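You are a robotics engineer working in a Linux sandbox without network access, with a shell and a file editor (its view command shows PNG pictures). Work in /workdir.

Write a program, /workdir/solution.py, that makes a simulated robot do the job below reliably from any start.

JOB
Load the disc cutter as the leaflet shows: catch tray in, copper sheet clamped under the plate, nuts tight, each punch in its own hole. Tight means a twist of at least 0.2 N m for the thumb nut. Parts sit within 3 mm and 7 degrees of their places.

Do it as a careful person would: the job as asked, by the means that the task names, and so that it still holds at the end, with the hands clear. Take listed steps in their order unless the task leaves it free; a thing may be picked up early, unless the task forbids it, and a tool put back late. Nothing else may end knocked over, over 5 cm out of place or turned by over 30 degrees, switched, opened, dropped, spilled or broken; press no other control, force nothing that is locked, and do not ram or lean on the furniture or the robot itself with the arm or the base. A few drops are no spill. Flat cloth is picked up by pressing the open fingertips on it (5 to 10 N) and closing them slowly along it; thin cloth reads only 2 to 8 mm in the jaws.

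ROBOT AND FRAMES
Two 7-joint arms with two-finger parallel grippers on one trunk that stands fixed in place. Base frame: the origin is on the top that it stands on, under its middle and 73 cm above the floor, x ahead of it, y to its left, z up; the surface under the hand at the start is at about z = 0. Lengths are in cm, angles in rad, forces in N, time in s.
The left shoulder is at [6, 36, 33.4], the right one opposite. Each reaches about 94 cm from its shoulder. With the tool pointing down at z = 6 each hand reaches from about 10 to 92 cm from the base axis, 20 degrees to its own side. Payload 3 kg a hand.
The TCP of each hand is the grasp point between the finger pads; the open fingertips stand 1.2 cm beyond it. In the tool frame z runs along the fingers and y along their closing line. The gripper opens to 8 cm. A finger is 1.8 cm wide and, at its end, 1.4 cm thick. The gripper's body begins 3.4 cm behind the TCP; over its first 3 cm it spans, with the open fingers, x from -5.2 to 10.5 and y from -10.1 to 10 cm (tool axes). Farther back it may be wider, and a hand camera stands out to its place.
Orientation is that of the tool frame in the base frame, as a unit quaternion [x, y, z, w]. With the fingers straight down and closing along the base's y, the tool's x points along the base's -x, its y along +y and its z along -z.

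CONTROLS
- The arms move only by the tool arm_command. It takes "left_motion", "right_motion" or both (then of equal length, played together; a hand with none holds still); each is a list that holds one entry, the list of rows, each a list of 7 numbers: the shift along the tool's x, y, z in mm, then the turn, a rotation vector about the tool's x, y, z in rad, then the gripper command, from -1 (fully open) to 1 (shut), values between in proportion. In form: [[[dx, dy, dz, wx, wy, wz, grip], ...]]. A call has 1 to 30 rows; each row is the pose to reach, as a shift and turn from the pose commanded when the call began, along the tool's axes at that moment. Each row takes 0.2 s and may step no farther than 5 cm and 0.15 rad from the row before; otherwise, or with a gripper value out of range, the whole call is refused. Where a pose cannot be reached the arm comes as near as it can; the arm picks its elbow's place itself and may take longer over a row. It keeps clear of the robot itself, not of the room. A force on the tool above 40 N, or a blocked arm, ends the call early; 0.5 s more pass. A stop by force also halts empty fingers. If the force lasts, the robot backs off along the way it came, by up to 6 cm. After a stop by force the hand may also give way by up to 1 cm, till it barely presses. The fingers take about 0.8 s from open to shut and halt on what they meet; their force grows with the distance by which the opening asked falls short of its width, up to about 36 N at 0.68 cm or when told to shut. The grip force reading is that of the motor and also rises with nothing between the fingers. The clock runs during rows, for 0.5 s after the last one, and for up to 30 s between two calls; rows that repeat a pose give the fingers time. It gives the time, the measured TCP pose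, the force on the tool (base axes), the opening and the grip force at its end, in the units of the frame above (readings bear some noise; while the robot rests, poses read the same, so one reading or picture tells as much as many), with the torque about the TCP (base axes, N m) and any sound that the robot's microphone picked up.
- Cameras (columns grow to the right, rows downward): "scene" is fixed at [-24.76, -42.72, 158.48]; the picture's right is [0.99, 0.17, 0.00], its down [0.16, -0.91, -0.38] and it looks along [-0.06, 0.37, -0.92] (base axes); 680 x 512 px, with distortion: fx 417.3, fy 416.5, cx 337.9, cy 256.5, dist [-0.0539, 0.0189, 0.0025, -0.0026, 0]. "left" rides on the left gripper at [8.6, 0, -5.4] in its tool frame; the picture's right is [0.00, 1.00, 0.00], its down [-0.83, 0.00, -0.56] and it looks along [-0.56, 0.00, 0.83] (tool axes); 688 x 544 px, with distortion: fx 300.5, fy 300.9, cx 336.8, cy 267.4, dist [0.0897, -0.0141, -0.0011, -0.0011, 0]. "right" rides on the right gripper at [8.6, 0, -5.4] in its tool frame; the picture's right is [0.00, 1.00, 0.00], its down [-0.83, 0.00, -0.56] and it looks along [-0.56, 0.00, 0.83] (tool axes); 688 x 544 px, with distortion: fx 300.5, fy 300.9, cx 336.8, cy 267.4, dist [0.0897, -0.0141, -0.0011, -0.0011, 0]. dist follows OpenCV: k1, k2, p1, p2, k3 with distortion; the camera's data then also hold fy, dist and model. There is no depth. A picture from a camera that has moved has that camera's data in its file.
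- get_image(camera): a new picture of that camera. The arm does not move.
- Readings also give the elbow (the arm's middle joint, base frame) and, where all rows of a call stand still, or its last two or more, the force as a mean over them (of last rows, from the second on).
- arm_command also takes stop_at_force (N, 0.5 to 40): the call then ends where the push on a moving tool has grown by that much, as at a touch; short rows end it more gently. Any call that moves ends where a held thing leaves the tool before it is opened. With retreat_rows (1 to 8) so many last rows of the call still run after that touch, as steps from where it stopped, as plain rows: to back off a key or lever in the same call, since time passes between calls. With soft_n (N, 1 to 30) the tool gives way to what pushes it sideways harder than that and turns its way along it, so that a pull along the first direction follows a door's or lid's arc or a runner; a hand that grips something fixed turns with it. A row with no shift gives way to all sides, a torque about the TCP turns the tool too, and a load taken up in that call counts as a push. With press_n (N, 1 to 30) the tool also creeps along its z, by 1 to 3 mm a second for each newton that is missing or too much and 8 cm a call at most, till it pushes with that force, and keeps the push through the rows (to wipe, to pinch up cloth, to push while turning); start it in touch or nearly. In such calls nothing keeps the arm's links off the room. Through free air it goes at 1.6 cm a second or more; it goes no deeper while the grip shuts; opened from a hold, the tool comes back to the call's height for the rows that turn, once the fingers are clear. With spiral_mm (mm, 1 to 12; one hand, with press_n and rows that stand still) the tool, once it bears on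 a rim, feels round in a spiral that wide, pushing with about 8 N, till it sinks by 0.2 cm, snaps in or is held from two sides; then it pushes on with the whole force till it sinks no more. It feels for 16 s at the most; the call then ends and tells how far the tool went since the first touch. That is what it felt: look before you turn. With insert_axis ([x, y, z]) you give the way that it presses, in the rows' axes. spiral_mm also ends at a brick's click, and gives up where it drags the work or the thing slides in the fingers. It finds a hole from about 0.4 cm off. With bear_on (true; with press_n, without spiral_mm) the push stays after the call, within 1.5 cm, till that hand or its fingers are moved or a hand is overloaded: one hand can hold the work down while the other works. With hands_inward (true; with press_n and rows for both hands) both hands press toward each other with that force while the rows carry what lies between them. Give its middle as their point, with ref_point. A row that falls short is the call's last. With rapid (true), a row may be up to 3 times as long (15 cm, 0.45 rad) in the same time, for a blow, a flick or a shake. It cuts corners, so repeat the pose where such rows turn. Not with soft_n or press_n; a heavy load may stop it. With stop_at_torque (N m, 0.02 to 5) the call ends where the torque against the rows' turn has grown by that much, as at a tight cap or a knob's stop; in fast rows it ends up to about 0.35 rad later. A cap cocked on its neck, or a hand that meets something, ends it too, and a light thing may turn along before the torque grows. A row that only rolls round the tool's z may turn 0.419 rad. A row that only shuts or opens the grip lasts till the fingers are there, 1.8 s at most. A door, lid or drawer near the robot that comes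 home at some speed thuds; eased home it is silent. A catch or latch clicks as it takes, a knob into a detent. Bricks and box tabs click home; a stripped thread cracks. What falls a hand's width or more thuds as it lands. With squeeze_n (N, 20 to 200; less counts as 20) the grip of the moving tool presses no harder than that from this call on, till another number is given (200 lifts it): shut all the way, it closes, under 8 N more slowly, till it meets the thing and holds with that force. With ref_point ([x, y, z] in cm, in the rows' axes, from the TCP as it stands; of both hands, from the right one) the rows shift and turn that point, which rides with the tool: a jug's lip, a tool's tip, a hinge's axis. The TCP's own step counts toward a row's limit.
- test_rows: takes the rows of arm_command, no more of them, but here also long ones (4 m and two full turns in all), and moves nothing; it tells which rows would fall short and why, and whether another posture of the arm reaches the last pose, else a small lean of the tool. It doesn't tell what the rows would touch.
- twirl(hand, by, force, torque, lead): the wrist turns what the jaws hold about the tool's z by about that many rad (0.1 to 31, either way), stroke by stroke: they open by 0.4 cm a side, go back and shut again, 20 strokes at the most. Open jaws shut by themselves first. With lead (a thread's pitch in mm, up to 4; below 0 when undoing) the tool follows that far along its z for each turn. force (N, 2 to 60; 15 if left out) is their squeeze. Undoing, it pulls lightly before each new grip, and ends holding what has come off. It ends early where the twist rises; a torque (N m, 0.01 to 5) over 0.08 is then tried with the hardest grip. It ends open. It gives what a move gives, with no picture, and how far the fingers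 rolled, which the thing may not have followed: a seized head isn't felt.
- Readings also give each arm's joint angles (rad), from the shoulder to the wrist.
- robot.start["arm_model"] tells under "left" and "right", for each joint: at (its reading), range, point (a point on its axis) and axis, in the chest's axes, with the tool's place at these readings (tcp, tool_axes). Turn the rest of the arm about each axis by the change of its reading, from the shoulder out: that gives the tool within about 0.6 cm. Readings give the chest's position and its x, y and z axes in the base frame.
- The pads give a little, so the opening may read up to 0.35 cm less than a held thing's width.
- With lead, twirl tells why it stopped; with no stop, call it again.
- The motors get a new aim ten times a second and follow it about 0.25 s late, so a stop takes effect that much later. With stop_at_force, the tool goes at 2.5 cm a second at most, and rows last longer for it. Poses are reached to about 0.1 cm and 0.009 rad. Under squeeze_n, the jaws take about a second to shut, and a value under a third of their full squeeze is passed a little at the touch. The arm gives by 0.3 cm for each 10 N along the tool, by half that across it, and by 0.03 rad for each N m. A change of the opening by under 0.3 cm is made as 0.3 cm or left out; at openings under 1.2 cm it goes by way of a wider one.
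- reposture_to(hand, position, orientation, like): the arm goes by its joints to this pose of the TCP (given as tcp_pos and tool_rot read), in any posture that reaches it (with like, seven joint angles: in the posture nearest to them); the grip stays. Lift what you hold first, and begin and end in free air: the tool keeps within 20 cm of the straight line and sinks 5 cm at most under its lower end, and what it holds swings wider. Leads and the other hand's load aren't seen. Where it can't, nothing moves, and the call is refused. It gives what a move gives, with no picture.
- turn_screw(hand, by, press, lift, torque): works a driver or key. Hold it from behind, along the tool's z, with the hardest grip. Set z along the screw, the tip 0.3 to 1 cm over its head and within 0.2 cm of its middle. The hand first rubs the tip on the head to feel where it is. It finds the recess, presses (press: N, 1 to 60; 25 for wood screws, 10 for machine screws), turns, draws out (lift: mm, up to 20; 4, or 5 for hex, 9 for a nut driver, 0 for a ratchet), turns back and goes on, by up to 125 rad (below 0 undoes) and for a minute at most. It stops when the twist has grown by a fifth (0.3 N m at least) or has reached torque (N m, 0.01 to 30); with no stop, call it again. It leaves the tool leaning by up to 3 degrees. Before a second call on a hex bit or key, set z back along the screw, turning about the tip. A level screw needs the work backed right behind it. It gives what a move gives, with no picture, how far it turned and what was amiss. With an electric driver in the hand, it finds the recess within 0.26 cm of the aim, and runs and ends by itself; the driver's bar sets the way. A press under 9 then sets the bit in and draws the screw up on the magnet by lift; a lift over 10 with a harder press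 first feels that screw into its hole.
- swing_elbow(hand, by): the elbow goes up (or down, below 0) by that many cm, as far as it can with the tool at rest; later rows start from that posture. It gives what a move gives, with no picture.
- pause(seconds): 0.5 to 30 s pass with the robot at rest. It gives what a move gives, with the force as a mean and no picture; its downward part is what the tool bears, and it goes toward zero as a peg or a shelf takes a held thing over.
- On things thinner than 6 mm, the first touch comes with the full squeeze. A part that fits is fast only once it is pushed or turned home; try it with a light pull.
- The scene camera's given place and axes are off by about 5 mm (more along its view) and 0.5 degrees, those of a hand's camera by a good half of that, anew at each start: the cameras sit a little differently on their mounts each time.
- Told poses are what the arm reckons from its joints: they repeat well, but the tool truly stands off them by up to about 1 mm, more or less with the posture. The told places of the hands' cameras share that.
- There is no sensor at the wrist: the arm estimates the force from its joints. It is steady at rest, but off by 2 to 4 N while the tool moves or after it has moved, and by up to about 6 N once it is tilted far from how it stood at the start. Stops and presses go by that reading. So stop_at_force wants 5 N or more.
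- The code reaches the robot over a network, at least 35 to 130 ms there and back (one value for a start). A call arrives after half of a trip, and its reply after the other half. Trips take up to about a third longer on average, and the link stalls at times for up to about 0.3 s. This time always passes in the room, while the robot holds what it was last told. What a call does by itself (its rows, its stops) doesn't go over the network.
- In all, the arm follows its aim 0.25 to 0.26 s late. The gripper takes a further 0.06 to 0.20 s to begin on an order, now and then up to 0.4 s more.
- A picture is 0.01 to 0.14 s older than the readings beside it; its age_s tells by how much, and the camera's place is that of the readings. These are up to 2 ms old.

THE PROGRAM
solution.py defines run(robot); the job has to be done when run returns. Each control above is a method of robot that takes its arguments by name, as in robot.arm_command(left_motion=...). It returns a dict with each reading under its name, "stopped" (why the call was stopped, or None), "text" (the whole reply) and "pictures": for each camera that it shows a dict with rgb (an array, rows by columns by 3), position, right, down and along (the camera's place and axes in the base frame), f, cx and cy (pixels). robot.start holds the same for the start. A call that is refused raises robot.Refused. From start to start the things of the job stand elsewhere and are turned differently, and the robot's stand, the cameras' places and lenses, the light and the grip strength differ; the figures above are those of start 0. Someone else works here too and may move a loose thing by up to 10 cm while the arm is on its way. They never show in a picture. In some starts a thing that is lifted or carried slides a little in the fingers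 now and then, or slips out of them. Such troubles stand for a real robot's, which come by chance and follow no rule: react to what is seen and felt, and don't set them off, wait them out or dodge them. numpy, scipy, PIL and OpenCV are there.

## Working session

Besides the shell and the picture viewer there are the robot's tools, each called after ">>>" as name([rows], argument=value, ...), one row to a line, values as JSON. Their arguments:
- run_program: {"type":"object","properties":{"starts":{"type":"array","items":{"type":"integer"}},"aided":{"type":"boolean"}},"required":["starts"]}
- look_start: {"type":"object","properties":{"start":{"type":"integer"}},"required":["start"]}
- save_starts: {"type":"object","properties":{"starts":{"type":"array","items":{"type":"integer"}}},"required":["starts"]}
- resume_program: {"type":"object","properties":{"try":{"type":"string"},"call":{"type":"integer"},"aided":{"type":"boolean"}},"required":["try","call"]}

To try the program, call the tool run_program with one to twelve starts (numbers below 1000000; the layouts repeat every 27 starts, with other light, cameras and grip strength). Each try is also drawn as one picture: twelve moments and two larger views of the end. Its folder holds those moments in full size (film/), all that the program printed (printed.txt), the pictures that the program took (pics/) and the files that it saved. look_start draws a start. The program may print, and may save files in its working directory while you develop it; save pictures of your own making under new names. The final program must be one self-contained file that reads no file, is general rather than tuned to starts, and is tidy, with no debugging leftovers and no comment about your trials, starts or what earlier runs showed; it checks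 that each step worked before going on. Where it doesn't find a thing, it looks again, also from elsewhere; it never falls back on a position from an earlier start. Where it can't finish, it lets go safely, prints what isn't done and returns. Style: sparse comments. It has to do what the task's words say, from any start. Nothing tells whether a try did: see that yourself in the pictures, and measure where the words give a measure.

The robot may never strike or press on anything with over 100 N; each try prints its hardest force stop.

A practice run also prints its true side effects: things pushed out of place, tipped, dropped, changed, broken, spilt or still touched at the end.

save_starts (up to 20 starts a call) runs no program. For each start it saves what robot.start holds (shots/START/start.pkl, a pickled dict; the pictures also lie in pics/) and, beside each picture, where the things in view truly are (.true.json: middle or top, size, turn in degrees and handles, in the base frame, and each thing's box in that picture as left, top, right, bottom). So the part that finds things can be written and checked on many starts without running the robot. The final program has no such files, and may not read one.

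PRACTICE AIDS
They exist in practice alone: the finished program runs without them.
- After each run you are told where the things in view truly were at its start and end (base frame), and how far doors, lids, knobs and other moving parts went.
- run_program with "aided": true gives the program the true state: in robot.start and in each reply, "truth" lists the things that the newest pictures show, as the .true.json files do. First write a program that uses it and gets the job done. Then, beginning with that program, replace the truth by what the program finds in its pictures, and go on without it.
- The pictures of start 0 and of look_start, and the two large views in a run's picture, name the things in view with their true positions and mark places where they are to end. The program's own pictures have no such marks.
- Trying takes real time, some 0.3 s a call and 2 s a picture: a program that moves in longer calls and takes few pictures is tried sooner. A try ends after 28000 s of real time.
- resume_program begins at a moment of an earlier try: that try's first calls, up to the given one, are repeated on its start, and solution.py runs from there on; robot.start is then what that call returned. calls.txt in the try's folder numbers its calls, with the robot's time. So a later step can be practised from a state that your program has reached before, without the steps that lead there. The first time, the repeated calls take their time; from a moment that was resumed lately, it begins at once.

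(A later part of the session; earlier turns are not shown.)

```bash
cd /workdir && cat src/f_drive.py src/g_plan.py
```

```text
# ---------------------------------------------------------------- driving an arm

class Link:
    """The robot and its latest readings."""

    def __init__(self, robot):
        self.robot, self.reading = robot, robot.start

    def call(self, name, **arguments):
        reply = getattr(self.robot, name)(**arguments)
        if 'time_s' in reply:
            self.reading = reply
        if 'left the tool' in (reply.get('stopped') or ''):
            raise Trouble('a part slipped out of the fingers')
        return reply


class Arm:
    def __init__(self, link, name):
        start = link.robot.start
        self.link, self.name = link, name
        self.chain = Chain(start['arm_model'][name], pose(start['chest position'], np.array(start['chest axes']).T))
        self.side = np.sign(self.chain.shoulder[1])
        self.lens, self.other, self.rest = Lens(), None, None
        self.opening, self.load = 8.0, NOTHING

    def read(self, what):
        return np.array(self.link.reading[f'{self.name}_{what}'], float)

    @property
    def tool(self):
        return pose(self.read('tcp_pos'), Rotation.from_quat(self.read('tool_rot')).as_matrix())

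    @property
    def joints(self):
        return self.read('joint angles')

    @property
    def width(self):
        return float(self.read('width'))

    def rows(self, goals, pace):
        """Rows that lead through the goals in straight lines, pace cm to a row."""
        here, last, rows = inverse(self.tool), np.eye(4), []
        for goal in goals:
            goal = here @ goal
            shift, twist = goal[:3, 3] - last[:3, 3], rotvec(last[:3, :3].T @ goal[:3, :3])
            count = max(1, math.ceil(np.linalg.norm(shift) / pace), math.ceil(np.linalg.norm(twist) / 0.1))
            for part in np.arange(1, count + 1) / count:
                axes = last[:3, :3] @ Rotation.from_rotvec(part * twist).as_matrix()
                rows.append([*(10 * (last[:3, 3] + part * shift)).tolist(), *rotvec(axes).tolist(), 1 - self.opening / 4])
            last = goal
        return rows

    def command(self, rows, **options):
        return self.link.call('arm_command', **{self.name + '_motion': [rows]}, **options)

    def move(self, *goals, pace=2.5, rest=0, **options):
        """Straight moves; returns why they were stopped, or None."""
        rows = self.rows(goals, pace)
        while len(rows) + rest > 30:
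            pace *= 1.3
            rows = self.rows(goals, pace)
        return self.command(rows + rows[-1:] * rest, **options)['stopped']

    def wait(self, count=1, **options):
        return self.command([[0, 0, 0, 0, 0, 0, 1 - self.opening / 4]] * count, **options)['stopped']

    def ease(self, *goals, pace=0.5, force=8):
        """Straight moves that end at a touch; True if the tool got there."""
        stopped = self.move(*goals, pace=pace, rest=1, stop_at_force=force)
        if stopped and np.linalg.norm(self.read('contact_force')) < 0.4 * force and len(goals) == 1:
            self.move(*goals, pace=min(pace, 0.2), rest=1, stop_at_force=force)
        distance, angle = apart(self.tool, goals[-1])
        return distance < 0.3 and angle < 2

    def jaws(self, opening, **options):
        if opening != self.opening:
            self.opening = float(opening)
            self.wait(2, **options)

    def reaches(self, *goals):
        reply = self.link.call('test_rows', **{self.name + '_motion': [self.rows(goals, 3.0)[:30]]})
        return 'fall short' not in reply['text']

    def swing(self, q):
        """Go by the joints to a posture; False where the robot refuses."""
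        goal = self.chain.forward(q[None])[0][0]
        try:
            reply = self.link.call('reposture_to', hand=self.name, position=goal[:3, 3].tolist(), like=q.tolist(),
                                   orientation=Rotation.from_matrix(goal[:3, :3]).as_quat().tolist())
        except self.link.robot.Refused:
            return False
        if reply['stopped']:
            raise Trouble(f'the {self.name} arm was stopped on its way: {reply["stopped"]}')
        return True

    def look(self):
        self.wait()
        picture = self.link.call('get_image', camera=self.name)['pictures'][self.name]
        return View(picture, self.lens, self.tool, self.width)



# ---------------------------------------------------------------- ways for an arm

TWISTS = (0.3, 0.0, 0.7, 1.1, -0.4)


def trunk_of(arms):
    """The pole between the arms, and their feet."""
    solids = [rod(pose(), 5, 0, 7.5), rod(pose((-4, 0, 0)), 3, 0, 110)]
    for arm in arms:
        T = pose(arm.chain.shoulder * [1, 1, 0])
        solids += [rod(T, 8, 0, 28), Solid(T, (-16, -9.5, 0), (3.5, 9.5, 5))]
    return solids


def room_beside(tools, width, solids):
    """Room between the hand at these poses and the solids, beyond what must be kept."""
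    return np.minimum(gap(carried(tools, HAND_BODY), solids, most=2) - 0.3,
                      gap(carried(tools, finger_points(width)), solids, most=2) - 0.12)


class Planner:
    """Finds postures and ways for one arm among the solids on the bench, with the other arm standing still."""

    def __init__(self, arm, other, other_joints, bench, without=()):
        self.arm, self.chain = arm, arm.chain
        self.trunk, self.room, self.things, self.supports = bench.trunk, bench.room(), bench.things(*without), bench.supports()
        tool, centres = other.chain.spheres(other_joints[None])
        _, points, axes = other.chain.forward(other_joints[None])
        self.other = [rod(pose(c), r - 0.8, 0.8 - r, r - 0.8) for c, r in zip(centres[0], Chain.RADII)]
        self.other += [Solid(tool[0], (-5.3, -10.4, -12), (11.3, 10.4, FINGERTIP)),
                       rod(pose(points[0, 1], swing_onto(Z, axes[0, 1])), 5.5, -10.5, 10.5)]

    def link_room(self, q):
        _, centres = self.chain.spheres(q)
        return np.minimum.reduce([gap(centres, self.room, Chain.RADII) - 2.0,
                                  gap(centres, self.things + self.supports, Chain.RADII) - 0.5,
                                  gap(centres[:, 4:], self.trunk + self.other, Chain.RADII[4:]) - 1.2,
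                                  gap(centres[:, :4], self.trunk[:2] + self.other, Chain.RADII[:4]) - 2.0])

    def hand_room(self, tools, width):
        """Room around the hand, beyond what must be kept; negative where it would touch."""
        body, fingers = carried(tools, HAND_BODY), carried(tools, finger_points(width))
        room = np.minimum.reduce([room_beside(tools, width, self.things), gap(body, self.supports + self.room, most=2) - 0.3,
                                  gap(fingers, self.room + self.trunk, most=2) - 0.4,
                                  gap(body[:, ::2], self.trunk + self.other, most=2) - 0.3])
        floor = gap(fingers, self.supports, most=0.2) - 0.1
        return np.where(floor < 0, np.minimum(room, floor), room)

    def postures(self, paths):
        """For paths (n, k, 4, 4) of tool poses, the best posture at each first pose and its worth (< 0: none)."""
        count = len(paths)
        best, worth = np.zeros((count, 7)), np.full(count, -1.0)
        for twist in TWISTS:
            todo = np.flatnonzero(worth < 0.8)
            if not len(todo):
                break
            start, room = self.chain.solve(paths[todo, 0], self.chain.guess(paths[todo, 0], twist), True)
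            q, value = start, np.ones(len(todo))
            for k in range(paths.shape[1]):
                if k:
                    q, room = self.chain.solve(paths[todo, k], q, rounds=5)
                value = np.minimum.reduce([value, (room - 0.07) / 0.3, self.link_room(q) / 2.5])
            better = value > worth[todo] + 0.05 * (worth[todo] > 0)
            best[todo[better]], worth[todo[better]] = start[better], value[better]
        return best, worth

    def leg_is_clear(self, a, b):
        """Whether the straight way between two postures keeps its distance, or at least that of its ends."""
        q = np.linspace(a, b, max(5, math.ceil(np.abs(b - a).max() / 0.05)))
        links = self.link_room(q)
        if links.min() < min(-0.3, links[0] - 0.1):
            return False
        tools = self.chain.forward(q)[0]
        points = carried(tools, np.concatenate([hand_points(self.arm.width)[::2], self.arm.load]))
        away = np.linalg.norm(tools[:, None, :3, 3] - tools[[0, -1], :3, 3], axis=2)
        for solids, kept in ((self.things + self.supports + self.room, 2.0), (self.trunk + self.other, 1.5)):
            room = gap(points, solids)
            if (room < np.minimum((np.minimum(room[[0, -1]], 1.0) - 0.1 + 0.2 * away).min(1), kept)).any():
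                return False
        return points[..., 2].min() > -0.5

    def stopovers(self, q):
        """Postures above the given one, and toward the open middle of the bench."""
        tool = self.chain.forward(q[None])[0][0]
        outward = unit((tool[:3, 3] - self.chain.shoulder) * [1, 1, 0])
        inward = unit(np.array([30, 0, 0]) - tool[:3, 3] * [1, 1, 0])
        shifts = [6 * Z, 12 * Z, 8 * Z + 7 * inward, 8 * Z + 6 * outward, 20 * Z + 8 * inward, 10 * Z + 16 * inward]
        found, room = self.chain.solve(np.array([moved(tool, s) for s in shifts]), np.tile(q, (len(shifts), 1)))
        return list(found[room > 0.06])

    def hubs(self, *ends):
        """Postures in free air, with the wrist rolled as at the ends."""
        side = self.arm.side
        places = ((34, 4, 26), (40, 22, 36), (26, -6, 24), (36, -12, 36), (44, 38, 42))
        tools = np.array([pose((x, side * y, z), tool_axes(-side * 70)) for x, y, z in places])
        found, room = self.chain.solve(tools, self.chain.guess(tools, 0.3), True)
        return [np.r_[q[:6], end[6]] for q in found[room > 0] for end in ends]

    def way(self, goal, refused):
        """The shortest clear way to a posture as a list of postures, or None."""
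        start = self.arm.joints
        nodes = np.array([start, goal, *self.stopovers(start), *self.stopovers(goal), *self.hubs(start, goal)])
        length = np.abs(nodes[:, None] - nodes).max(2) + 0.6
        for leg in refused:
            length[np.ix_(*(np.abs(nodes - q).max(1) < 0.1 for q in leg))] = 0
        clear = set()
        while True:
            before, path = dijkstra(length, indices=0, return_predecessors=True)[1], [1]
            if before[1] < 0:
                return None
            while path[0]:
                path.insert(0, before[path[0]])
            for leg in zip(path, path[1:]):
                if leg not in clear and not self.leg_is_clear(*nodes[list(leg)]):
                    length[leg] = 0
                    break
                clear.add(leg)
            else:
                return nodes[path[1:]]

    def travel(self, goal):
        """Take the arm to a posture; False if there is no way."""
        refused = []
        while len(refused) < 5:
            way = self.way(goal, refused)
            if way is None:
                break
            for q in way:
                here = self.arm.joints
                if np.abs(q - here).max() > 0.01 and not self.arm.swing(q):
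                    refused.append((here, q))
                    break
            else:
                return True
        return False

    def lookouts(self, tools):
        """Postures for those of the tool poses that can be reached with room to spare."""
        tools = np.array(tools)
        postures, worth = self.postures(tools[:, None])
        return list(postures[(worth > 0) & (self.hand_room(tools, 8) > 0.8)])
```

```bash
cd /workdir && cat src/h_moves.py
```

```text
# ---------------------------------------------------------------- choosing grips and moves

class Grip:
    """The tool's pose in a part's frame.

    The open jaws may come to another pose, the approach, and draw the part over as they shut. A grip that is
    askew serves only to set the part down again. With a relay, the other hand takes the part over by that grip.
    """

    def __init__(self, tool, width, cost=0.0, play=1.6, approach=None, squeeze=40, askew=False, relay=None):
        self.tool, self.width, self.cost, self.opening = tool, width, cost, min(width + play, 8)
        self.approach = tool if approach is None else approach
        self.squeeze, self.askew, self.relay = squeeze, askew, relay


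def tool_at(point, yaw, lean, back=0.0, shift=0.0):
    return pose(point, tool_axes(yaw, lean)) @ pose((shift, 0, -back))


def lowest(lean):
    """The least height of the TCP over a surface."""
    return FINGERTIP * math.cos(math.radians(lean)) + 0.9 * abs(math.sin(math.radians(lean))) + 0.22


def tray_grips():
    by_tab = [Grip(tool_at((TAB_X, 0, lowest(lean) + rise), yaw, lean), 1.6, abs(lean) / 20 + 2 * rise + yaw / 600)
              for yaw in (0, 180) for lean in (0, 15, -15, 30, -30) for rise in (0, 0.5)]
    return by_tab + [Grip(tool_at((0, y, lowest(0) + rise), yaw, 0), 6.6, 3 + 2 * rise, squeeze=20)
                     for y in (2.5, -2.5) for yaw in (90, -90) for rise in (0, 0.5)]


def sheet_grips():
    return [Grip(tool_at((0, y, lowest(lean) - 1.1 + rise), 90, lean), 5.4, abs(y) / 5 + abs(lean) / 15 + 3 * rise, squeeze=20)
            for y in (0, 2, -2, 4, -4) for lean in (0, 15, -15) for rise in (0, 0.35, 0.6)]


def plate_grips():
    """The plate is heavy, and would swing down in a grip far from its middle."""
    holds = [(0, 0)] + [(side * y, -side * lean) for side in (1, -1) for y, lean in ((1.2, 0), (1.2, 20), (2.4, 20))]
    sideways = [(0, 1.4)] + [(side * aside, 0.6 + 2 * aside) for side in (1, -1) for aside in (0.2, 0.45, 0.8, 1.2)]
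    grips = []
    for (y, lean), yaw, rise, (aside, play), roll in itertools.product(holds, (90, -90), (0.03, 0.35), sideways, (0, 7, -7, 13, -13)):
        if not (roll and lean):
            tool = tool_at((0, y, lowest(lean) + rise - abs(roll) / 50), yaw, lean * yaw / 90)
            approach = pose(PLATE.middle, turn(Y, roll)) @ pose(aside * X - PLATE.middle) @ tool
            cost = abs(y) + abs(lean) / 12 + 2 * rise + 0.3 * (aside != 0) + abs(aside) + (roll != 0) + abs(roll) / 10
            grips.append(Grip(tool, 4.2, cost, play + abs(roll) / 80, approach, askew=roll != 0))
    return grips


def nut_grips():
    return [Grip(tool_at((0, 0, 1.0), 0, lean, back, shift), 2 * NUT_RADIUS, abs(lean) / 20 + 3 * (back - 0.42) + 2 * abs(shift), play)
            for lean in (0, 15, -15, 30, -30, 45, -45, 60, 70)
            for back, shift, play in ((0.42, 0, 1.6), (0.7, 0, 1.0), (0.6, 0.45, 1.0), (0.6, -0.45, 1.0))]


def top_grips(size, yaw=0):
    return [Grip(tool_at((0, 0, z), yaw, lean), size, abs(lean) / 15 + 2 * (z - 4.3), play)
            for lean in (0, 15, -15, 30, -30) for z, play in ((4.3, 1.6), (4.8, 1.0))]


def relay_for(size, tool):
    """The grip by which the other hand can take a punch that is held at this pose, or None."""
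    giver = [solid.placed(tool) for solid in hand_solids(size) + hand_solids(size + 1.4)]
    yaw = math.degrees(math.atan2(-tool[0, 1], tool[1, 1]))
    for grip in sorted(top_grips(size, yaw) + top_grips(size, yaw + 180), key=lambda grip: grip.cost):
        if gap(apply(grip.tool, np.concatenate([hand_points(grip.opening), finger_points(size)])), giver) > 0.55:
            return grip
    return None


def punch_grips(size):
    grips = top_grips(size)
    for lean, z in itertools.product((-90, 90, -75, 75, -105, 105, -120), (1.45, 2.0, 1.0, 2.8, 3.7)):
        tool = tool_at((0, 0, z), 0, lean, max(0.1, lowest(90 - abs(lean)) - size / 2))
        cost, relay = 3 + abs(abs(lean) - 90) / 30 + abs(z - 1.8) / 2, relay_for(size, tool)
        grips.append(Grip(tool, size, cost, 1.2))
        if relay:
            grips.append(Grip(tool, size, cost + relay.cost, 1.2, relay=relay))
    return grips


@functools.cache
def grips_for(part):
    """The ways to hold a part, the safest first."""
    makers = {TRAY: tray_grips, SHEET: sheet_grips, PLATE: plate_grips, NUT: nut_grips}
    grips = punch_grips(part.size) if part.size else makers[part.shape]()
    grips = [grip for grip in grips if gap(apply(grip.approach, hand_points(grip.opening)), part.shape.blocks) > 0.1]
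    return sorted(grips, key=lambda grip: grip.cost)


def likenesses(part, T, step=15):
    """The poses in which the part would lie just as it does at T."""
    if part.shape is NUT or part.size:
        if tilt_of(T) > 2:
            T = T @ pose(axes=turn(Z, math.degrees(math.atan2(T[2, 1], T[2, 0]))))
        turns = np.arange(0, 360, step) if abs(T[2, 2]) > 0.9 else (0, 180, 15, -15, 165, 195)
    else:
        turns = (0, 180) if part.shape is SHEET else (0,)
    return [T @ pose(axes=turn(Z, angle)) for angle in turns]


def run_in(part, goal, final):
    """The part's poses on its way from above down to the goal."""
    if final and part.shape is TRAY:
        return [goal @ pose((x, 0, z)) for x, z in [(-TRAY_RUN, z) for z in (HOVER, 4, 2, 0.1)] + [(-3, 0.1), (0, 0.1)]]
    return [moved(goal, z * Z) for z in (HOVER, 4, 2, 0)]


class End:
    """One end of a move: the part's pose there, the posture above it, and the parts that are in the way."""

    def __init__(self, T, posture, cost, blockers, swept):
        self.T, self.posture, self.cost, self.blockers, self.swept = T, posture, cost, blockers, swept


class Move:
    def __init__(self, part, arm, grip, pick, place, goals, final):
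        self.part, self.arm, self.grip, self.pick, self.place, self.goals, self.final = part, arm, grip, pick, place, goals, final
        self.cost = grip.cost + pick.cost + place.cost
        self.blockers = place.blockers + pick.blockers


class Chooser:
    """Decides which hand takes which part where, and by which grip."""

    def __init__(self, bench, arms):
        self.bench, self.arms, self.barred = bench, arms, []

    def loose(self, part):
        return [other for other in self.bench.parts if other is not part and other.T is not None and not other.done]

    def planner(self, arm, part):
        """One that knows only what can't be moved out of the way."""
        return Planner(arm, arm.other, arm.other.rest, self.bench, [part] + self.loose(part))

    def way_out(self, part, T):
        """The part's poses as it is taken from its place."""
        inside = inverse(self.bench.cutter.T) @ T
        if part.shape is TRAY and -TRAY_RUN < inside[0, 3] < 1 and abs(inside[1, 3]) < 1 and inside[2, 3] < 2:
            T = moved(T, -(TRAY_RUN + inside[0, 3]) * self.bench.cutter.T[:3, 0])
            return [moved(T, z * Z) for z in (0.05, 2, 4, HOVER)]
        return [moved(T, z * Z) for z in (0.8, 2, 4, HOVER)]

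    def best_end(self, arm, part, grip, poses, paths, widths, margin, costs, fixed):
        """The cheapest of the tool's paths, one for each pose; it carries the part where the width is None."""
        loose, planner = self.loose(part), self.planner(arm, part)
        widths, carries = [grip.width if w is None else w for w in widths], [w is None for w in widths]
        paths, deepest = np.array(paths), len(widths) // 2
        alive = np.flatnonzero(paths[:, deepest, 2, 2] < -0.15)
        for hand, tool in self.barred:
            if hand is arm:
                alive = [i for i in alive if not all(np.less(apart(paths[i, 0], tool), (2, 12)))]
        alive, room = np.array(alive, int), np.full(len(paths), 7.0)
        for k in sorted(range(len(widths)), key=lambda k: abs(k - deepest)):
            room[alive] = np.minimum(room[alive], planner.hand_room(paths[alive, k], widths[k]))
            alive = alive[room[alive] > 0]
            if not len(alive):
                return None
        paths, room = paths[alive], room[alive]
        load = carried(paths[:, carries] @ inverse(grip.tool), part.shape.points).reshape(len(paths), -1, 3)
        blocked = np.zeros((len(paths), len(loose)), bool)
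        for i, other in enumerate(loose):
            if gap(paths[:, deepest, :3, 3], other.solids(), 12.0) < 2:
                beside = np.min([room_beside(paths[:, k], w, other.solids()) for k, w in enumerate(widths)], 0) - 0.1
                blocked[:, i] = (beside < 0) | (gap(load, other.solids()) < margin)
                room = np.where(blocked[:, i], room, np.minimum(room, beside))
        cost = 3 * ramp(room, 1.0, 0) ** 2 + 5 * blocked.sum(1) + np.broadcast_to(costs, len(poses))[alive]
        usable = ~blocked[:, [other in fixed for other in loose]].any(1)
        order = [i for i in np.argsort(cost) if usable[i]]
        for batch in (order[:30], order[30:150]):
            if batch:
                postures, worth = planner.postures(paths[batch][:, sorted({0, deepest - 1, deepest, len(widths) - 1})])
                total = np.where(worth > 0, cost[batch] + 1.5 * (1 - worth) + 0.1 * np.abs(postures[:, 6] - arm.chain.middle[6]), np.inf)
                if np.isfinite(total.min()):
                    i = batch[total.argmin()]
                    swept = np.concatenate([carried(paths[i], hand_points(grip.opening)[::3]).reshape(-1, 3), load[i]])
                    blockers = [other for other, hit in zip(loose, blocked[i]) if hit]
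                    return End(poses[alive[i]], postures[total.argmin()], total.min(), blockers, swept)
        return None

    def pick_end(self, arm, part, grip, fixed):
        poses = likenesses(part, part.T)
        paths = [[T @ grip.approach @ pose(-back * Z) for back in (HOVER, 4.5, 3, 1.5, 0)]
                 + [lifted @ grip.approach for lifted in self.way_out(part, T)] for T in poses]
        return self.best_end(arm, part, grip, poses, paths, [grip.opening] * 5 + [None] * 4, -0.3, 0, fixed)

    def place_end(self, arm, part, grip, goals, final, fixed):
        rated = [(T, cost) for goal, cost in goals for T in likenesses(part, goal, 15 if final else 30)]
        if not rated:
            return None
        if not (final or part.size or part.shape is SHEET):
            drop = np.clip(0.2 - apply(grip.tool, finger_points(grip.width))[:, 2].min(), 0, 0.8)
            rated = [(moved(T, drop * Z), cost) for T, cost in rated]
        paths = [[step @ grip.tool for step in run_in(part, T, final)] for T, _ in rated]
        paths = [path + [path[-1] @ pose(-back * Z) for back in (0, 2.5, HOVER)] for path in paths]
        widths = [None] * (len(paths[0]) - 3) + [min(grip.width + 1.0, 8)] * 3
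        poses, costs = zip(*rated)
        return self.best_end(arm, part, grip, poses, paths, widths, 0.6, costs, fixed)

    def fitting(self, part, grips):
        """Those of the grips for which a hand has room where the part lies."""
        poses, planner = np.array(likenesses(part, part.T)), self.planner(self.arms[0], part)
        size = max(1, 60 // len(poses))
        for batch in (grips[i:i + size] for i in range(0, len(grips), size)):
            tools = np.concatenate([poses @ grip.approach for grip in batch])
            room = planner.hand_room(tools, np.repeat([grip.opening for grip in batch], len(poses)))
            yield from itertools.compress(batch, ((room > 0) & (tools[:, 2, 2] < -0.15)).reshape(len(batch), -1).any(1))

    def best_move(self, part, goals, final, fixed):
        @functools.cache
        def place_end(arm, grip):
            return self.place_end(arm, part, grip, goals, final, fixed if final else self.bench.parts)

        if not goals or final and part.shape is PLATE and tilt_of(part.T) > 3:
            return None
        best = None
        for grip in self.fitting(part, [grip for grip in grips_for(part) if not (final and grip.askew)]):
            if best and best.cost < grip.cost + 1.0 + 0.6 * (best.cost - best.grip.cost):
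                break
            for arm in self.arms:
                pick = self.pick_end(arm, part, grip, fixed)
                if pick and (best is None or grip.cost + pick.cost < best.cost - 0.2):
                    place = place_end(arm.other, grip.relay) if grip.relay else place_end(arm, grip)
                    move = place and Move(part, arm, grip, pick, place, goals, final)
                    if move and (best is None or move.cost < best.cost):
                        best = move if not grip.relay or self.meeting(arm, part, grip, grip.relay) else best
        return best

    def meeting(self, giver, part, grip, relay):
        """Postures of both arms for passing a part in the air, or None."""
        poses = np.array([pose((x, 0, 27), turn(Z, yaw) @ turn(X, giver.side * tilt)) for yaw in (0, 25, -25, 50, -50, 75, -75)
                          for tilt in (45, 25, 65) for x in (36, 30)])
        side = -unit(grip.tool[:3, 2] * [1, 1, 0])
        poses = poses @ pose(axes=turn(Z, giver.side * 90 - math.degrees(math.atan2(side[1], side[0]))))
        giving = np.stack([poses @ grip.tool, poses @ grip.tool @ pose(-HOVER * Z)], 1)
        taking = np.stack([poses @ relay.tool @ pose(-HOVER * Z), poses @ relay.tool], 1)
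        first_, worth = self.planner(giver, part).postures(giving)
        worth = np.minimum(worth, self.planner(giver.other, part).postures(taking)[1])
        for i in np.argsort(-worth.round(1), kind='stable')[:(worth > 0).sum()]:
            second, free = Planner(giver.other, giver, first_[i], self.bench, [part]).postures(taking[i:i + 1])
            if free[0] > 0:
                return first_[i], second[0]
        return None

    def flat_places(self, part, attitudes):
        """Free places on the board and the bench top, each as its cost and the part's pose."""
        bench = self.bench
        taken = bench.things(part) + bench.room() + bench.trunk + bench.supports()[2:]
        if not bench.tray.done and part is not bench.tray:
            taken.append(Solid(bench.cutter.T, (-13, -7, 0), (0, 7, 9)))
        grid = np.stack(np.meshgrid(np.arange(-23, 30, 1.5), np.arange(-36, 41, 1.5), 0), -1).reshape(-1, 3)
        grid = apply(bench.board, grid) * [1, 1, 0]
        reach = np.linalg.norm(grid[:, None] - [arm.chain.shoulder * [1, 1, 0] for arm in self.arms], axis=2)
        awkward = np.maximum(np.abs(reach - 48) - 12, 0).min(1) / 4 + np.linalg.norm(grid - bench.cutter.T[:3, 3], axis=1) / 40
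        for axes in attitudes:
            T = pose(axes=bench.board[:3, :3] @ axes) @ pose(-part.shape.middle)
            T = moved(T, -apply(T, part.shape.points)[:, 2].min() * Z)
            points = apply(T, part.shape.points)
            points = points[::max(1, len(points) // 50)]
            wider = (points + 0.9 * unit(points * [1, 1, 0])) * [1, 1, 0]
            board = BOARD.solids(bench.board)[0].distance(grid[:, None] + wider + 0.4 * Z)
            ground = np.where(board.max(1) < 0, BOARD_TOP, np.where(board.min(1) > 0, 0, np.nan))
            flat = np.flatnonzero(np.isfinite(ground))
            places = grid[flat] + ground[flat, None] * Z
            room = gap(places[:, None] + points, taken)
            for i in np.flatnonzero(room > 1.5):
                yield awkward[flat[i]] + 3 * ramp(room[i], 7, 1.5), moved(T, places[i])

    def spots(self, part, lying=False, needed=NOTHING, count=12):
        """Places to set the part down, clear of the needed room, with their costs."""
        if part.shape is SHEET:
            return [] if part.home is None else [(part.home, 0)]
        attitudes = headings(90, axes=turn(Y, 90)) if lying else [np.eye(3)] if part.size or part.shape is NUT else headings(90)
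        found = list(self.flat_places(part, attitudes))
        if part.shape is PLATE:
            found += [(0, self.bench.board @ pose(BATTEN_TOP, axes)) for axes in headings(180)]
        kept = []
        for cost, T in sorted(found, key=first):
            fresh = all(apart(T, other)[0] > 4 or apart(T, other)[1] > 20 for other, _ in kept)
            if fresh and np.linalg.norm(T[:2, 3] - part.T[:2, 3]) + apart(T, part.T)[1] / 10 > 2 and gap(needed, part.shape.solids(T)) > 1.5:
                kept.append((T, cost))
                if len(kept) == count:
                    break
        return kept

    def springboards(self, part, spots, fixed):
        """The first few spots from which the part can go to its seat, with the cost of that added."""
        origin, good = part.T, []
        for T, cost in spots:
            part.T = T
            move = self.best_move(part, self.seats(part), True, fixed)
            good += [(T, cost + move.cost)] if move else []
            if len(good) == 5:
                break
        part.T = origin
        return good

    def aside(self, part, final, fixed, needed):
        """A move that sets the part down elsewhere: upright, or a punch lying where it is easier to take."""
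        for lying in (False, True)[:1 + bool(part.size and tilt_of(part.T) > 45)]:
            spots = self.spots(part, lying, needed, 24 if lying else 12)
            move = self.best_move(part, spots, False, fixed)
            if move and (final or lying):
                move = self.best_move(part, self.springboards(part, spots, fixed), False, fixed)
            if move:
                return move
        return None

    def seats(self, part):
        rise = (STUD_TOP - NUT_DROP - PLATE_TOP) * (part.shape is NUT)
        return [(moved(T, rise * Z), 0) for T in self.bench.seats(part)]

    def next_move(self, part, final=True, fixed=(), needed=NOTHING):
        """What to do now to get the part to its seat, or out of the way; None if nothing helps."""
        fixed = list(fixed)
        while True:
            move = final and self.best_move(part, self.seats(part), True, fixed) or self.aside(part, final, fixed, needed)
            if not move or not move.blockers:
                return move
            swept = np.concatenate([needed, move.pick.swept, move.place.swept])
            clearing = self.next_move(move.blockers[0], False, fixed + [part], swept)
            if clearing:
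                return clearing
            fixed.append(move.blockers[0])
```

```bash
cd /workdir && cat src/e_find.py
```

```text
# ---------------------------------------------------------------- finding things

LEVEL = (1.0, 1.0, 0.01, 0.03, 0.03, 3)
LOOSE = (1.0, 1.0, 0.5, 8, 8, 6)
HOMING = (9, 6, 4, 3, 2)
CORE = np.outer(np.linspace(0.6, 4.4, 8), Z)


class Chart:
    """A grid over the bench on which several views are laid over each other."""

    CELL = 0.25

    def __init__(self, frame, views, screens=()):
        grid = np.meshgrid(np.arange(-34, 40, self.CELL), np.arange(-56, 52, self.CELL), 0, indexing='ij')
        self.frame, self.views, self.weights = frame, views, []
        self.points = apply(frame, np.stack(grid, -1)[:, :, 0]).astype(np.float32)
        coarse = self.points[2::4, 2::4] + 2 * Z
        for view in views:
            weight = ramp(np.linalg.norm(coarse - view.eye, axis=2), 75, 25)
            weight *= ~hidden(coarse.reshape(-1, 3), view.eye, screens).reshape(weight.shape)
            self.weights.append(np.kron(weight, np.ones((4, 4))).astype(np.float32))

    def blend(self, read, z):
        """The mean of what read(view, pixels) gives at a height, over the views that show each cell."""
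        total, count = 0, 0.05
        for view, weight in zip(self.views, self.weights):
            pixels = view.project(self.points + np.multiply.outer(z, Z))
            weight = weight * cv2.erode(view.shows(pixels).astype(np.uint8), None)
            total, count = total + read(view, pixels) * weight, count + weight
        return np.array(total / count, np.float32, ndmin=3)

    def tinted(self, tint, z):
        return self.blend(lambda view, pixels: sample(view.tint(tint), pixels), z)

    def lines(self, z):
        """The direction of edges, as the cosine and sine of twice the angle."""
        def read(view, pixels):
            dx, dy = np.gradient(np.log(sample(view.balanced, pixels) + 0.05), axis=(0, 1))
            power = (dx * dx + dy * dy).sum(2) + 1e-6
            return np.array([(dx * dx - dy * dy).sum(2), 2 * (dx * dy).sum(2)]) / power * ramp(power ** 0.5, 0.02, 0.14)

        return ndimage.gaussian_filter(self.blend(read, z), (0, 0.8, 0.8))

    def stamp(self, shape, T):
        """How the shape shows on the chart when its middle is over the centre cell."""
        half = math.ceil((np.linalg.norm(shape.points - shape.middle, axis=1).max() + 1.3) / self.CELL)
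        if shape.tint:
            ticks = np.arange(-half, half + 1) * self.CELL
            cells = np.stack(np.meshgrid(ticks, ticks, 0, indexing='ij'), -1)[:, :, 0]
            distance = np.min([solid.distance(cells) for solid in shape.solids(T)], 0)
            inside, around = distance < 0, (distance > 0.5) & (distance < 1.2)
            return [inside / inside.sum() - 0.6 * around / around.sum()]
        marks = apply(T, shape.marks)[..., :2]
        marks = marks[np.abs(marks[:, 0]).max(1) < half * self.CELL]
        along = unit(marks[:, 1] - marks[:, 0])
        cells = tuple((marks[:, 0] / self.CELL + half).round().astype(int).T)
        stamps = np.zeros((2, 2 * half + 1, 2 * half + 1))
        np.add.at(stamps[0], cells, (along[:, 1] ** 2 - along[:, 0] ** 2) / len(marks))
        np.add.at(stamps[1], cells, -2 * along[:, 0] * along[:, 1] / len(marks))
        return stamps

    def search(self, shape, evidence, attitudes, z, count, least=0.0):
        """Likely poses of the shape with its middle at height z, the best first."""
        poses = [pose(axes=axes) @ pose(-shape.middle) for axes in attitudes]
        best, which = np.full(self.points.shape[:2], -1.0), np.zeros(self.points.shape[:2], int)
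        for i, T in enumerate(poses):
            score = sum(cv2.filter2D(layer, -1, stamp, borderType=cv2.BORDER_CONSTANT)
                        for layer, stamp in zip(evidence, self.stamp(shape, T)))
            which[score > best] = i
            best = np.maximum(best, score)
        cells = np.argwhere((best == ndimage.maximum_filter(best, 9)) & (best > least))
        cells = sorted(map(tuple, cells), key=lambda cell: -best[cell])[:count]
        z = np.broadcast_to(z, best.shape)
        return [pose(self.points[cell] + z[cell] * Z, self.frame[:3, :3]) @ poses[which[cell]] for cell in cells]


def first(items):
    return items[0]


def headings(step, low=0, high=360, axes=np.eye(3)):
    return [turn(Z, angle) @ axes for angle in np.arange(low, high, step)]


def spun(shape, T, axes):
    """The pose with the shape turned about its middle, in its own axes."""
    return T @ pose(shape.middle, axes) @ pose(-shape.middle)


def best_fit(shape, poses, views, spread=LOOSE, others=(), reaches=HOMING):
    """The agreement and pose of the best of the fits that begin at these poses."""
    fits = [fit(shape, T, views, spread, reaches, others) for T in poses]
    return max(((agreement(shape, T, views, others)[0], T) for T in fits), key=first, default=(0, None))


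def nearest_views(views, point, count=6):
    seeing = [view for view in views if view.shows(view.project(point[None]))[0]]
    return sorted(seeing, key=lambda view: np.linalg.norm(view.eye - point))[:count]


def filling(T, views, others):
    """How black the pictures are along a punch's axis; few views count for less."""
    points, total, count = apply(T, CORE), 0.0, 0.7
    for view in views:
        pixels = view.project(points)
        side_on = np.linalg.norm(np.cross(unit(view.eye - points[4]), T[:3, 2]))
        seen = (view.shows(pixels) & ~hidden(points, view.eye, others)) * ramp(side_on, 0.25, 0.6)
        dark = np.max([sample(view.tint('black'), pixels + shift) for shift in ((3, 0), (-3, 0), (0, 3), (0, -3))], 0)
        total, count = total + (dark * seen).mean(), count + seen.mean()
    return total / count


def number_seen(size, T, views, others=()):
    """Evidence that a punch's white number is at its top (above 0) or at its other end (below 0)."""
    ticks = np.linspace(-0.7, 0.7, 35) * size
    face = np.stack(np.meshgrid(ticks, ticks, 0), -1)[:, :, 0]
    inner = np.linalg.norm(face, axis=2) < 0.3 * size
    evidence, weight = 0.0, 0.5
    for view in views:
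        for sign, z in ((1, PUNCH_LENGTH), (-1, 0)):
            points = apply(T, face + z * Z)
            sight = view.eye - apply(T, z * Z)
            height = sign * T[:3, 2] @ sight / (sight @ sight) * size * view.focal[0]
            pixels = view.project(points)
            if height > 6 and view.shows(pixels[inner]).all():
                seen = ~hidden(points[inner], view.eye, others)
                bright = np.log(sample(view.balanced, pixels).mean(2) + 0.08)
                strokes_ = cv2.morphologyEx(bright, cv2.MORPH_TOPHAT, np.ones((9, 9), np.uint8))[inner]
                share = ramp(height, 6, 16) * ramp(seen.mean(), 0.3, 0.8)
                evidence += sign * share * (2 * ramp(np.percentile(strokes_, 90), 0.08, 0.3) - 1)
                weight += share
    return evidence / weight


class Part:
    def __init__(self, name, shape, size=None):
        self.name, self.shape, self.size = name, shape, size
        self.T, self.home, self.score = None, None, 0.0
        self.tried = self.done = False

    @property
    def middle(self):
        return apply(self.T, self.shape.middle)

    def solids(self):
        return [] if self.T is None else self.shape.solids(self.T)


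class Bench:
    """Where everything is."""

    def __init__(self, trunk):
        self.trunk, self.board, self.leaflet, self.cloth = trunk, None, None, []
        self.cutter, self.tray = Part('cutter base', CUTTER), Part('catch tray', TRAY)
        self.sheet, self.plate = Part('copper sheet', SHEET), Part('guide plate', PLATE)
        self.nuts = [Part('thumb nut', NUT), Part('thumb nut', NUT)]
        self.punches = [Part(f'{size * 10:.0f} mm punch', shape, size) for size, shape in PUNCHES.items()]
        self.parts = [self.tray, self.sheet, self.plate, *self.nuts, *self.punches]

    def room(self):
        if self.board is None:
            return [block(-90, 120, 56, 90, 0, 150), block(44, 120, -90, 90, 0, 27), block(0, 44, -90, 90, 0, 11)]
        leaflet = self.board @ pose((15, 0, 0)) if self.leaflet is None else self.leaflet
        walls = [block(-90, 90, 52.3, 90, 0, 150), block(40.5, 90, -90, 90, 0, 150)]
        return [wall.placed(self.board) for wall in walls] + LEAFLET.solids(leaflet) + self.cloth

    def supports(self):
        fixed = [] if self.board is None else [solid.placed(self.board) for solid in BOARD.blocks + RACKS + BATTENS]
        return [block(-20, 120, -90, 90, -10, 0)] + fixed

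    def things(self, *without):
        return [solid for part in [self.cutter] + self.parts if part not in without for solid in part.solids()]

    def screens(self, *without):
        return self.things(*without) + self.supports()[1:] + self.room()[2:3]

    def ground(self, points, *without):
        """The height of what a thing would rest on at these places."""
        height = np.zeros(points.shape[:-1])
        for solid in self.supports()[1:] + self.things(self.tray, *self.nuts, *self.punches, *without):
            if not solid.round:
                level = np.concatenate([points[..., :2], np.full_like(points[..., :1], solid.T[2, 3])], -1)
                height = np.where(solid.distance(level) < 0, np.maximum(height, solid.T[2, 3] + solid.half[2]), height)
        return height

    def levelled(self, part, T):
        """The nearest pose in which the part lies or stands flat on what is under it."""
        shape, quarter = part.shape, round(tilt_of(T) / 90)
        flat = T[:3, 2] * [1, 1, 0] if quarter == 1 else (1 - quarter) * Z
        level = pose(apply(T, shape.middle), swing_onto(T[:3, 2], flat) @ T[:3, :3]) @ pose(-shape.middle)
        rest = self.ground(apply(level, shape.points), part).max()
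        if part.size and quarter != 1:
            rest = SHEET_TOP if rest > DIE_TOP else min(self.ground(level[None, :3, 3], part)[0], BOARD_TOP)
        return moved(level, (rest - apply(level, np.concatenate(shape.bodies))[:, 2].min()) * Z)

    def settled(self, part, T, views):
        """The pose made exactly level, unless the views show that the part leans."""
        shape, others = part.shape, self.screens(part)
        level = fit(shape, self.levelled(part, T), views, LEVEL, (4, 3, 2), others)
        even = np.ptp(self.ground(apply(level, 1.3 * (shape.points - shape.middle) + shape.middle), part)) < 0.05
        allowance = 0.25 if even or part.size and abs(T[2, 2]) > 0.7 else 0.04
        return level if agreement(shape, level, views, others)[0] > agreement(shape, T, views, others)[0] - allowance else T

    def find_board(self, views):
        chart = Chart(pose((30, 6, 0)), views)
        poses = chart.search(BOARD, chart.tinted('green', BOARD_TOP), headings(4, -24, 25), BOARD.middle[2], 2, 0.2)
        score, T = best_fit(BOARD, poses, views, LEVEL, reaches=(14, 9, 5, 3))
        self.board = T if score > 0.2 else None
        return score > 0.2

    def seats(self, part):
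        """Where the part belongs."""
        if part.shape is NUT:
            studs = [self.cutter.T @ pose((0, y, PLATE_TOP)) for y in (STUD_Y, -STUD_Y)]
            others = [nut for nut in self.nuts if nut.done and nut is not part]
            return [T for T in studs if all(apart(T, nut.T)[0] > 3 for nut in others)]
        height = {TRAY: SLOT_FLOOR, SHEET: DIE_TOP}.get(part.shape, SHEET_TOP)
        return [self.cutter.T @ pose((0, HOLE_Y.get(part.size, 0), height))]

    def move_cutter(self, T):
        for part in self.parts:
            if part.done:
                part.T = T @ inverse(self.cutter.T) @ part.T
        self.cutter.T = T

    def face(self):
        """What shows best where the cutter is, and its pose in the cutter's frame."""
        return (self.plate, pose(SHEET_TOP * Z)) if self.plate.done else (self.cutter, pose())

    def track_cutter(self, views, spread=(0.5, 0.5, 0.12, 0.1, 0.1, 2), reaches=HOMING):
        """Correct the cutter's pose; False if the views show that it isn't there."""
        face, offset = self.face()
        others = self.screens(face)
        T = fit(face.shape, self.cutter.T @ offset, views, spread, reaches, others)
        score, count = agreement(face.shape, T, views, others)
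        if count > 50 and score > 0.4:
            self.move_cutter(T @ inverse(offset))
        return count < 150 or score > 0.4

    def find_cutter(self, views):
        if self.cutter.T is not None and self.track_cutter(views, LEVEL):
            return True
        (face, offset), chart = self.face(), Chart(self.board, views, self.trunk)
        top = PLATE_TOP if self.plate.done else DIE_TOP
        poses = chart.search(face.shape, chart.lines(top), headings(3, -45, 46), apply(offset, face.shape.middle)[2], 3)
        score, T = best_fit(face.shape, poses, views, LEVEL)
        if score > 0.3:
            self.move_cutter(T @ inverse(offset))
        return score > 0.3

    def find_surroundings(self, views):
        chart = Chart(self.board, views, self.trunk)
        lower_edge = Shape([block(-0.1, 0.1, -21, 21, 0, 0.1)], marks=[rectangle(0, 0.01, -21, 21, 0)])
        lines = chart.lines(0.5) * (apply(inverse(self.board), chart.points)[..., 0] > 14.6)
        poses = chart.search(lower_edge, lines, headings(1.5, -15, 16), 0.05, 3)
        poses = [T @ pose((x, y, 0)) for T in poses for x in (-0.7, 0) for y in (-1.5, 0, 1.5)]
        score, T = best_fit(LEAFLET, poses, views[:8], LEVEL, self.trunk, (6, 4, 2))
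        self.leaflet = T if score > 0.3 else None
        blue = cv2.morphologyEx(np.uint8(chart.tinted('blue', 1.0)[0] > 0.5), cv2.MORPH_OPEN, np.ones((7, 7)))
        blue = chart.points[(blue > 0) & (chart.points @ self.board[:3, 1] - self.board[:3, 3] @ self.board[:3, 1] < -26)]
        heaps = (((0, 0, 0), 2.5), ((2.5, 2.5, 0), 4.5)) if len(blue) > 1500 else ()
        self.cloth = [Solid(pose(), blue.min(0) + inset, blue.max(0) - inset + top * Z) for inset, top in heaps]

    def find_large(self, chart, part, heights):
        shape, poses = part.shape, []
        for z in heights:
            evidence = chart.tinted(shape.tint, z) if shape.tint else chart.lines(z)
            middle = z - (shape.middle[2] if shape is PLATE else 0)
            poses += chart.search(shape, evidence, headings(5, 0, 180 if shape is SHEET else 360), middle, 2, 0.08)
        if shape is PLATE:
            poses += [spun(shape, T, turn(Z, 180)) for T in poses]
        others = self.screens(part)
        poses = [T for T in poses if gap(apply(T, shape.middle[None]), self.things(part)) > -0.2]
        score, T = best_fit(shape, poses, chart.views, others=others, reaches=(9, 5, 3))
        if score > 0.35:
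            views = nearest_views(chart.views, apply(T, shape.middle))
            part.T, part.score = self.settled(part, fit(shape, T, views, LOOSE, others=others), views), score

    def is_free(self, point):
        local = apply(inverse(self.board), point)
        return abs(local[1]) < 50 and local[0] < 38 and gap(point[None], self.things(self.tray) + self.trunk + self.room()[:3]) > 0.2

    def could_rest(self, part, T):
        points = apply(T, part.shape.points)
        clear = gap(points, self.things(self.tray, part) + self.room()[:3] + self.trunk) > -0.35
        return clear and (points[:, 2] - self.ground(points, part)).min() < 0.8

    def find_nuts(self, chart):
        z = self.ground(chart.points) + 0.9
        brass = chart.tinted('brass', z) * (np.abs(z - 3.2) > 0.01)
        found = []
        for T in chart.search(NUT, brass, [np.eye(3)], z, 6, 0.25):
            middle = apply(T, NUT.middle)
            views = nearest_views(chart.views, middle, 4)
            if self.is_free(middle):
                tilts = [np.eye(3), turn(X, 180)] + headings(90, axes=turn(Y, 45)) + headings(45, axes=turn(Y, 90))
                poses = [spun(NUT, T, axes) for axes in tilts]
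                _, T = best_fit(NUT, poses, views, (1, 1, 0.5, 20, 20, 20), self.screens(), (5, 3, 2))
                flipped = T @ pose(1.94 * Z, turn(X, 180))
                found.append((*best_fit(NUT, [T, flipped], views, LOOSE, self.screens(), (4, 3, 2)), views))
        found.sort(key=first, reverse=True)
        for part in (nut for nut in self.nuts if nut.T is None):
            found = [nut for nut in found if nut[0] > 0.4 and self.is_free(apply(nut[1], NUT.middle))]
            if found:
                part.T, part.score = self.settled(part, *found[0][1:]), found[0][0]

    def find_punches(self, chart):
        usual, others = PUNCHES[1.4], self.screens()
        ground = self.ground(chart.points)
        standing = np.min([chart.tinted('black', z) for z in (2.6, 3.5, 4.4)], 0)
        poses = chart.search(PUNCHES[1.0], standing, [np.eye(3)], np.minimum(ground, BOARD_TOP) + 2.6, 12, 0.12)
        lying = chart.tinted('black', ground + 0.8)
        poses += chart.search(usual, lying, headings(15, 0, 180, turn(Y, 90)), ground + 0.8, 10, 0.25)
        missing = [part for part in self.punches if part.T is None]
        found = []
        for T in poses:
            views = nearest_views(chart.views, apply(T, usual.middle), 5)
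            spread = (1, 1, 0.2, 1, 1, 1) if tilt_of(T) < 45 else (1, 1, 0.4, 8, 8, 10)
            if self.is_free(apply(T, usual.middle)):
                _, better = max((best_fit(PUNCHES[size], [T], views, spread, others, (7, 5)) for size in (1.2, 1.9)), key=first)
                if filling(better, chart.views, others) > 0.3:
                    fits = [best_fit(part.shape, [T, better], views, spread, others, (5, 4, 3)) for part in missing]
                    fits = [(score * self.could_rest(part, T), T) for (score, T), part in zip(fits, missing)]
                    score, T = max(fits, key=first)
                    found.append((score * filling(T, chart.views, others), T, fits, views))
        kept = []
        for punch in sorted(found, key=first, reverse=True):
            taken = [solid for other in kept for solid in usual.solids(other[1])]
            if punch[0] > 0.25 and len(kept) < len(missing) and gap(apply(punch[1], CORE), taken) > 0.2:
                kept.append(punch)
        scores = np.array([[score for score, _ in punch[2]] for punch in kept]).reshape(len(kept), len(missing))
        for i, k in zip(*linear_sum_assignment(-scores)):
            part, T, views = missing[k], kept[i][2][k][1], kept[i][3]
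            outward = (apply(T, usual.middle) - self.board[:3, 3]) @ T[:3, 2]
            if tilt_of(T) > 45 and number_seen(part.size, T, chart.views, others) + 0.15 * np.sign(outward) < 0:
                T = spun(part.shape, T, turn(X, 180))
            part.T, part.score = self.settled(part, T, views), kept[i][0]

    def find_parts(self, views):
        """Look for every part whose place is not known."""
        chart = Chart(self.board, views, self.trunk + self.room()[2:3])
        for part, heights in ((self.tray, [1.7]), (self.sheet, [0.5, 2.2, SHEET_TOP]), (self.plate, [1.4, 2.1, 2.9, PLATE_TOP])):
            if part.T is None:
                self.find_large(chart, part, heights)
        if any(part.T is None for part in self.nuts):
            self.find_nuts(chart)
        if any(part.T is None for part in self.punches):
            self.find_punches(chart)

    def track(self, part, views):
        """Correct the pose of a part that lies about; False if the views don't show it there."""
        level = min(tilt_of(part.T), abs(tilt_of(part.T) - 90)) < 0.8
        spread = (0.6, 0.6, 0.1, 0.3, 0.3, 4) if level else (0.5, 0.5, 0.2, 4, 4, 5)
        others = self.screens(part)
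        part.T = fit(part.shape, part.T, views, spread, HOMING[2 * (len(views) > 1):], others)
        part.score = agreement(part.shape, part.T, views[-1:], others)[0]
        return part.score > 0.4

    def check_seat(self, part, views):
        """Whether the views show the part in its seat. A nut may stand anywhere on its stud."""
        seat = min(self.seats(part), key=lambda T: apart(T, part.T)[0])
        others, round_ = self.screens(part), part.shape not in (TRAY, SHEET, PLATE)
        spread = (0.05, 0.05, 0.7, 2, 2, 1) if round_ else (0.4, 0.4, 0.05 + 0.5 * (part is self.plate), 0.5, 0.5, 3)
        poses = [part.T] + [moved(seat, z * Z) for z in ((0, 0.6, 1.2) if round_ else ())]
        part.score, part.T = best_fit(part.shape, poses, views, spread, others, (6, 4, 3, 2))
        x, y, z = (inverse(seat) @ part.T)[:3, 3]
        turned = 0 if round_ else abs((heading(part.T) - heading(seat) + 90) % 180 - 90)
        return (part.score > 0.35 and math.hypot(x, y) < 0.21 and max(turned, tilt_of(part.T)) < 4
                and -0.35 < z < (1.25 if part.shape is NUT else 0.28))
```

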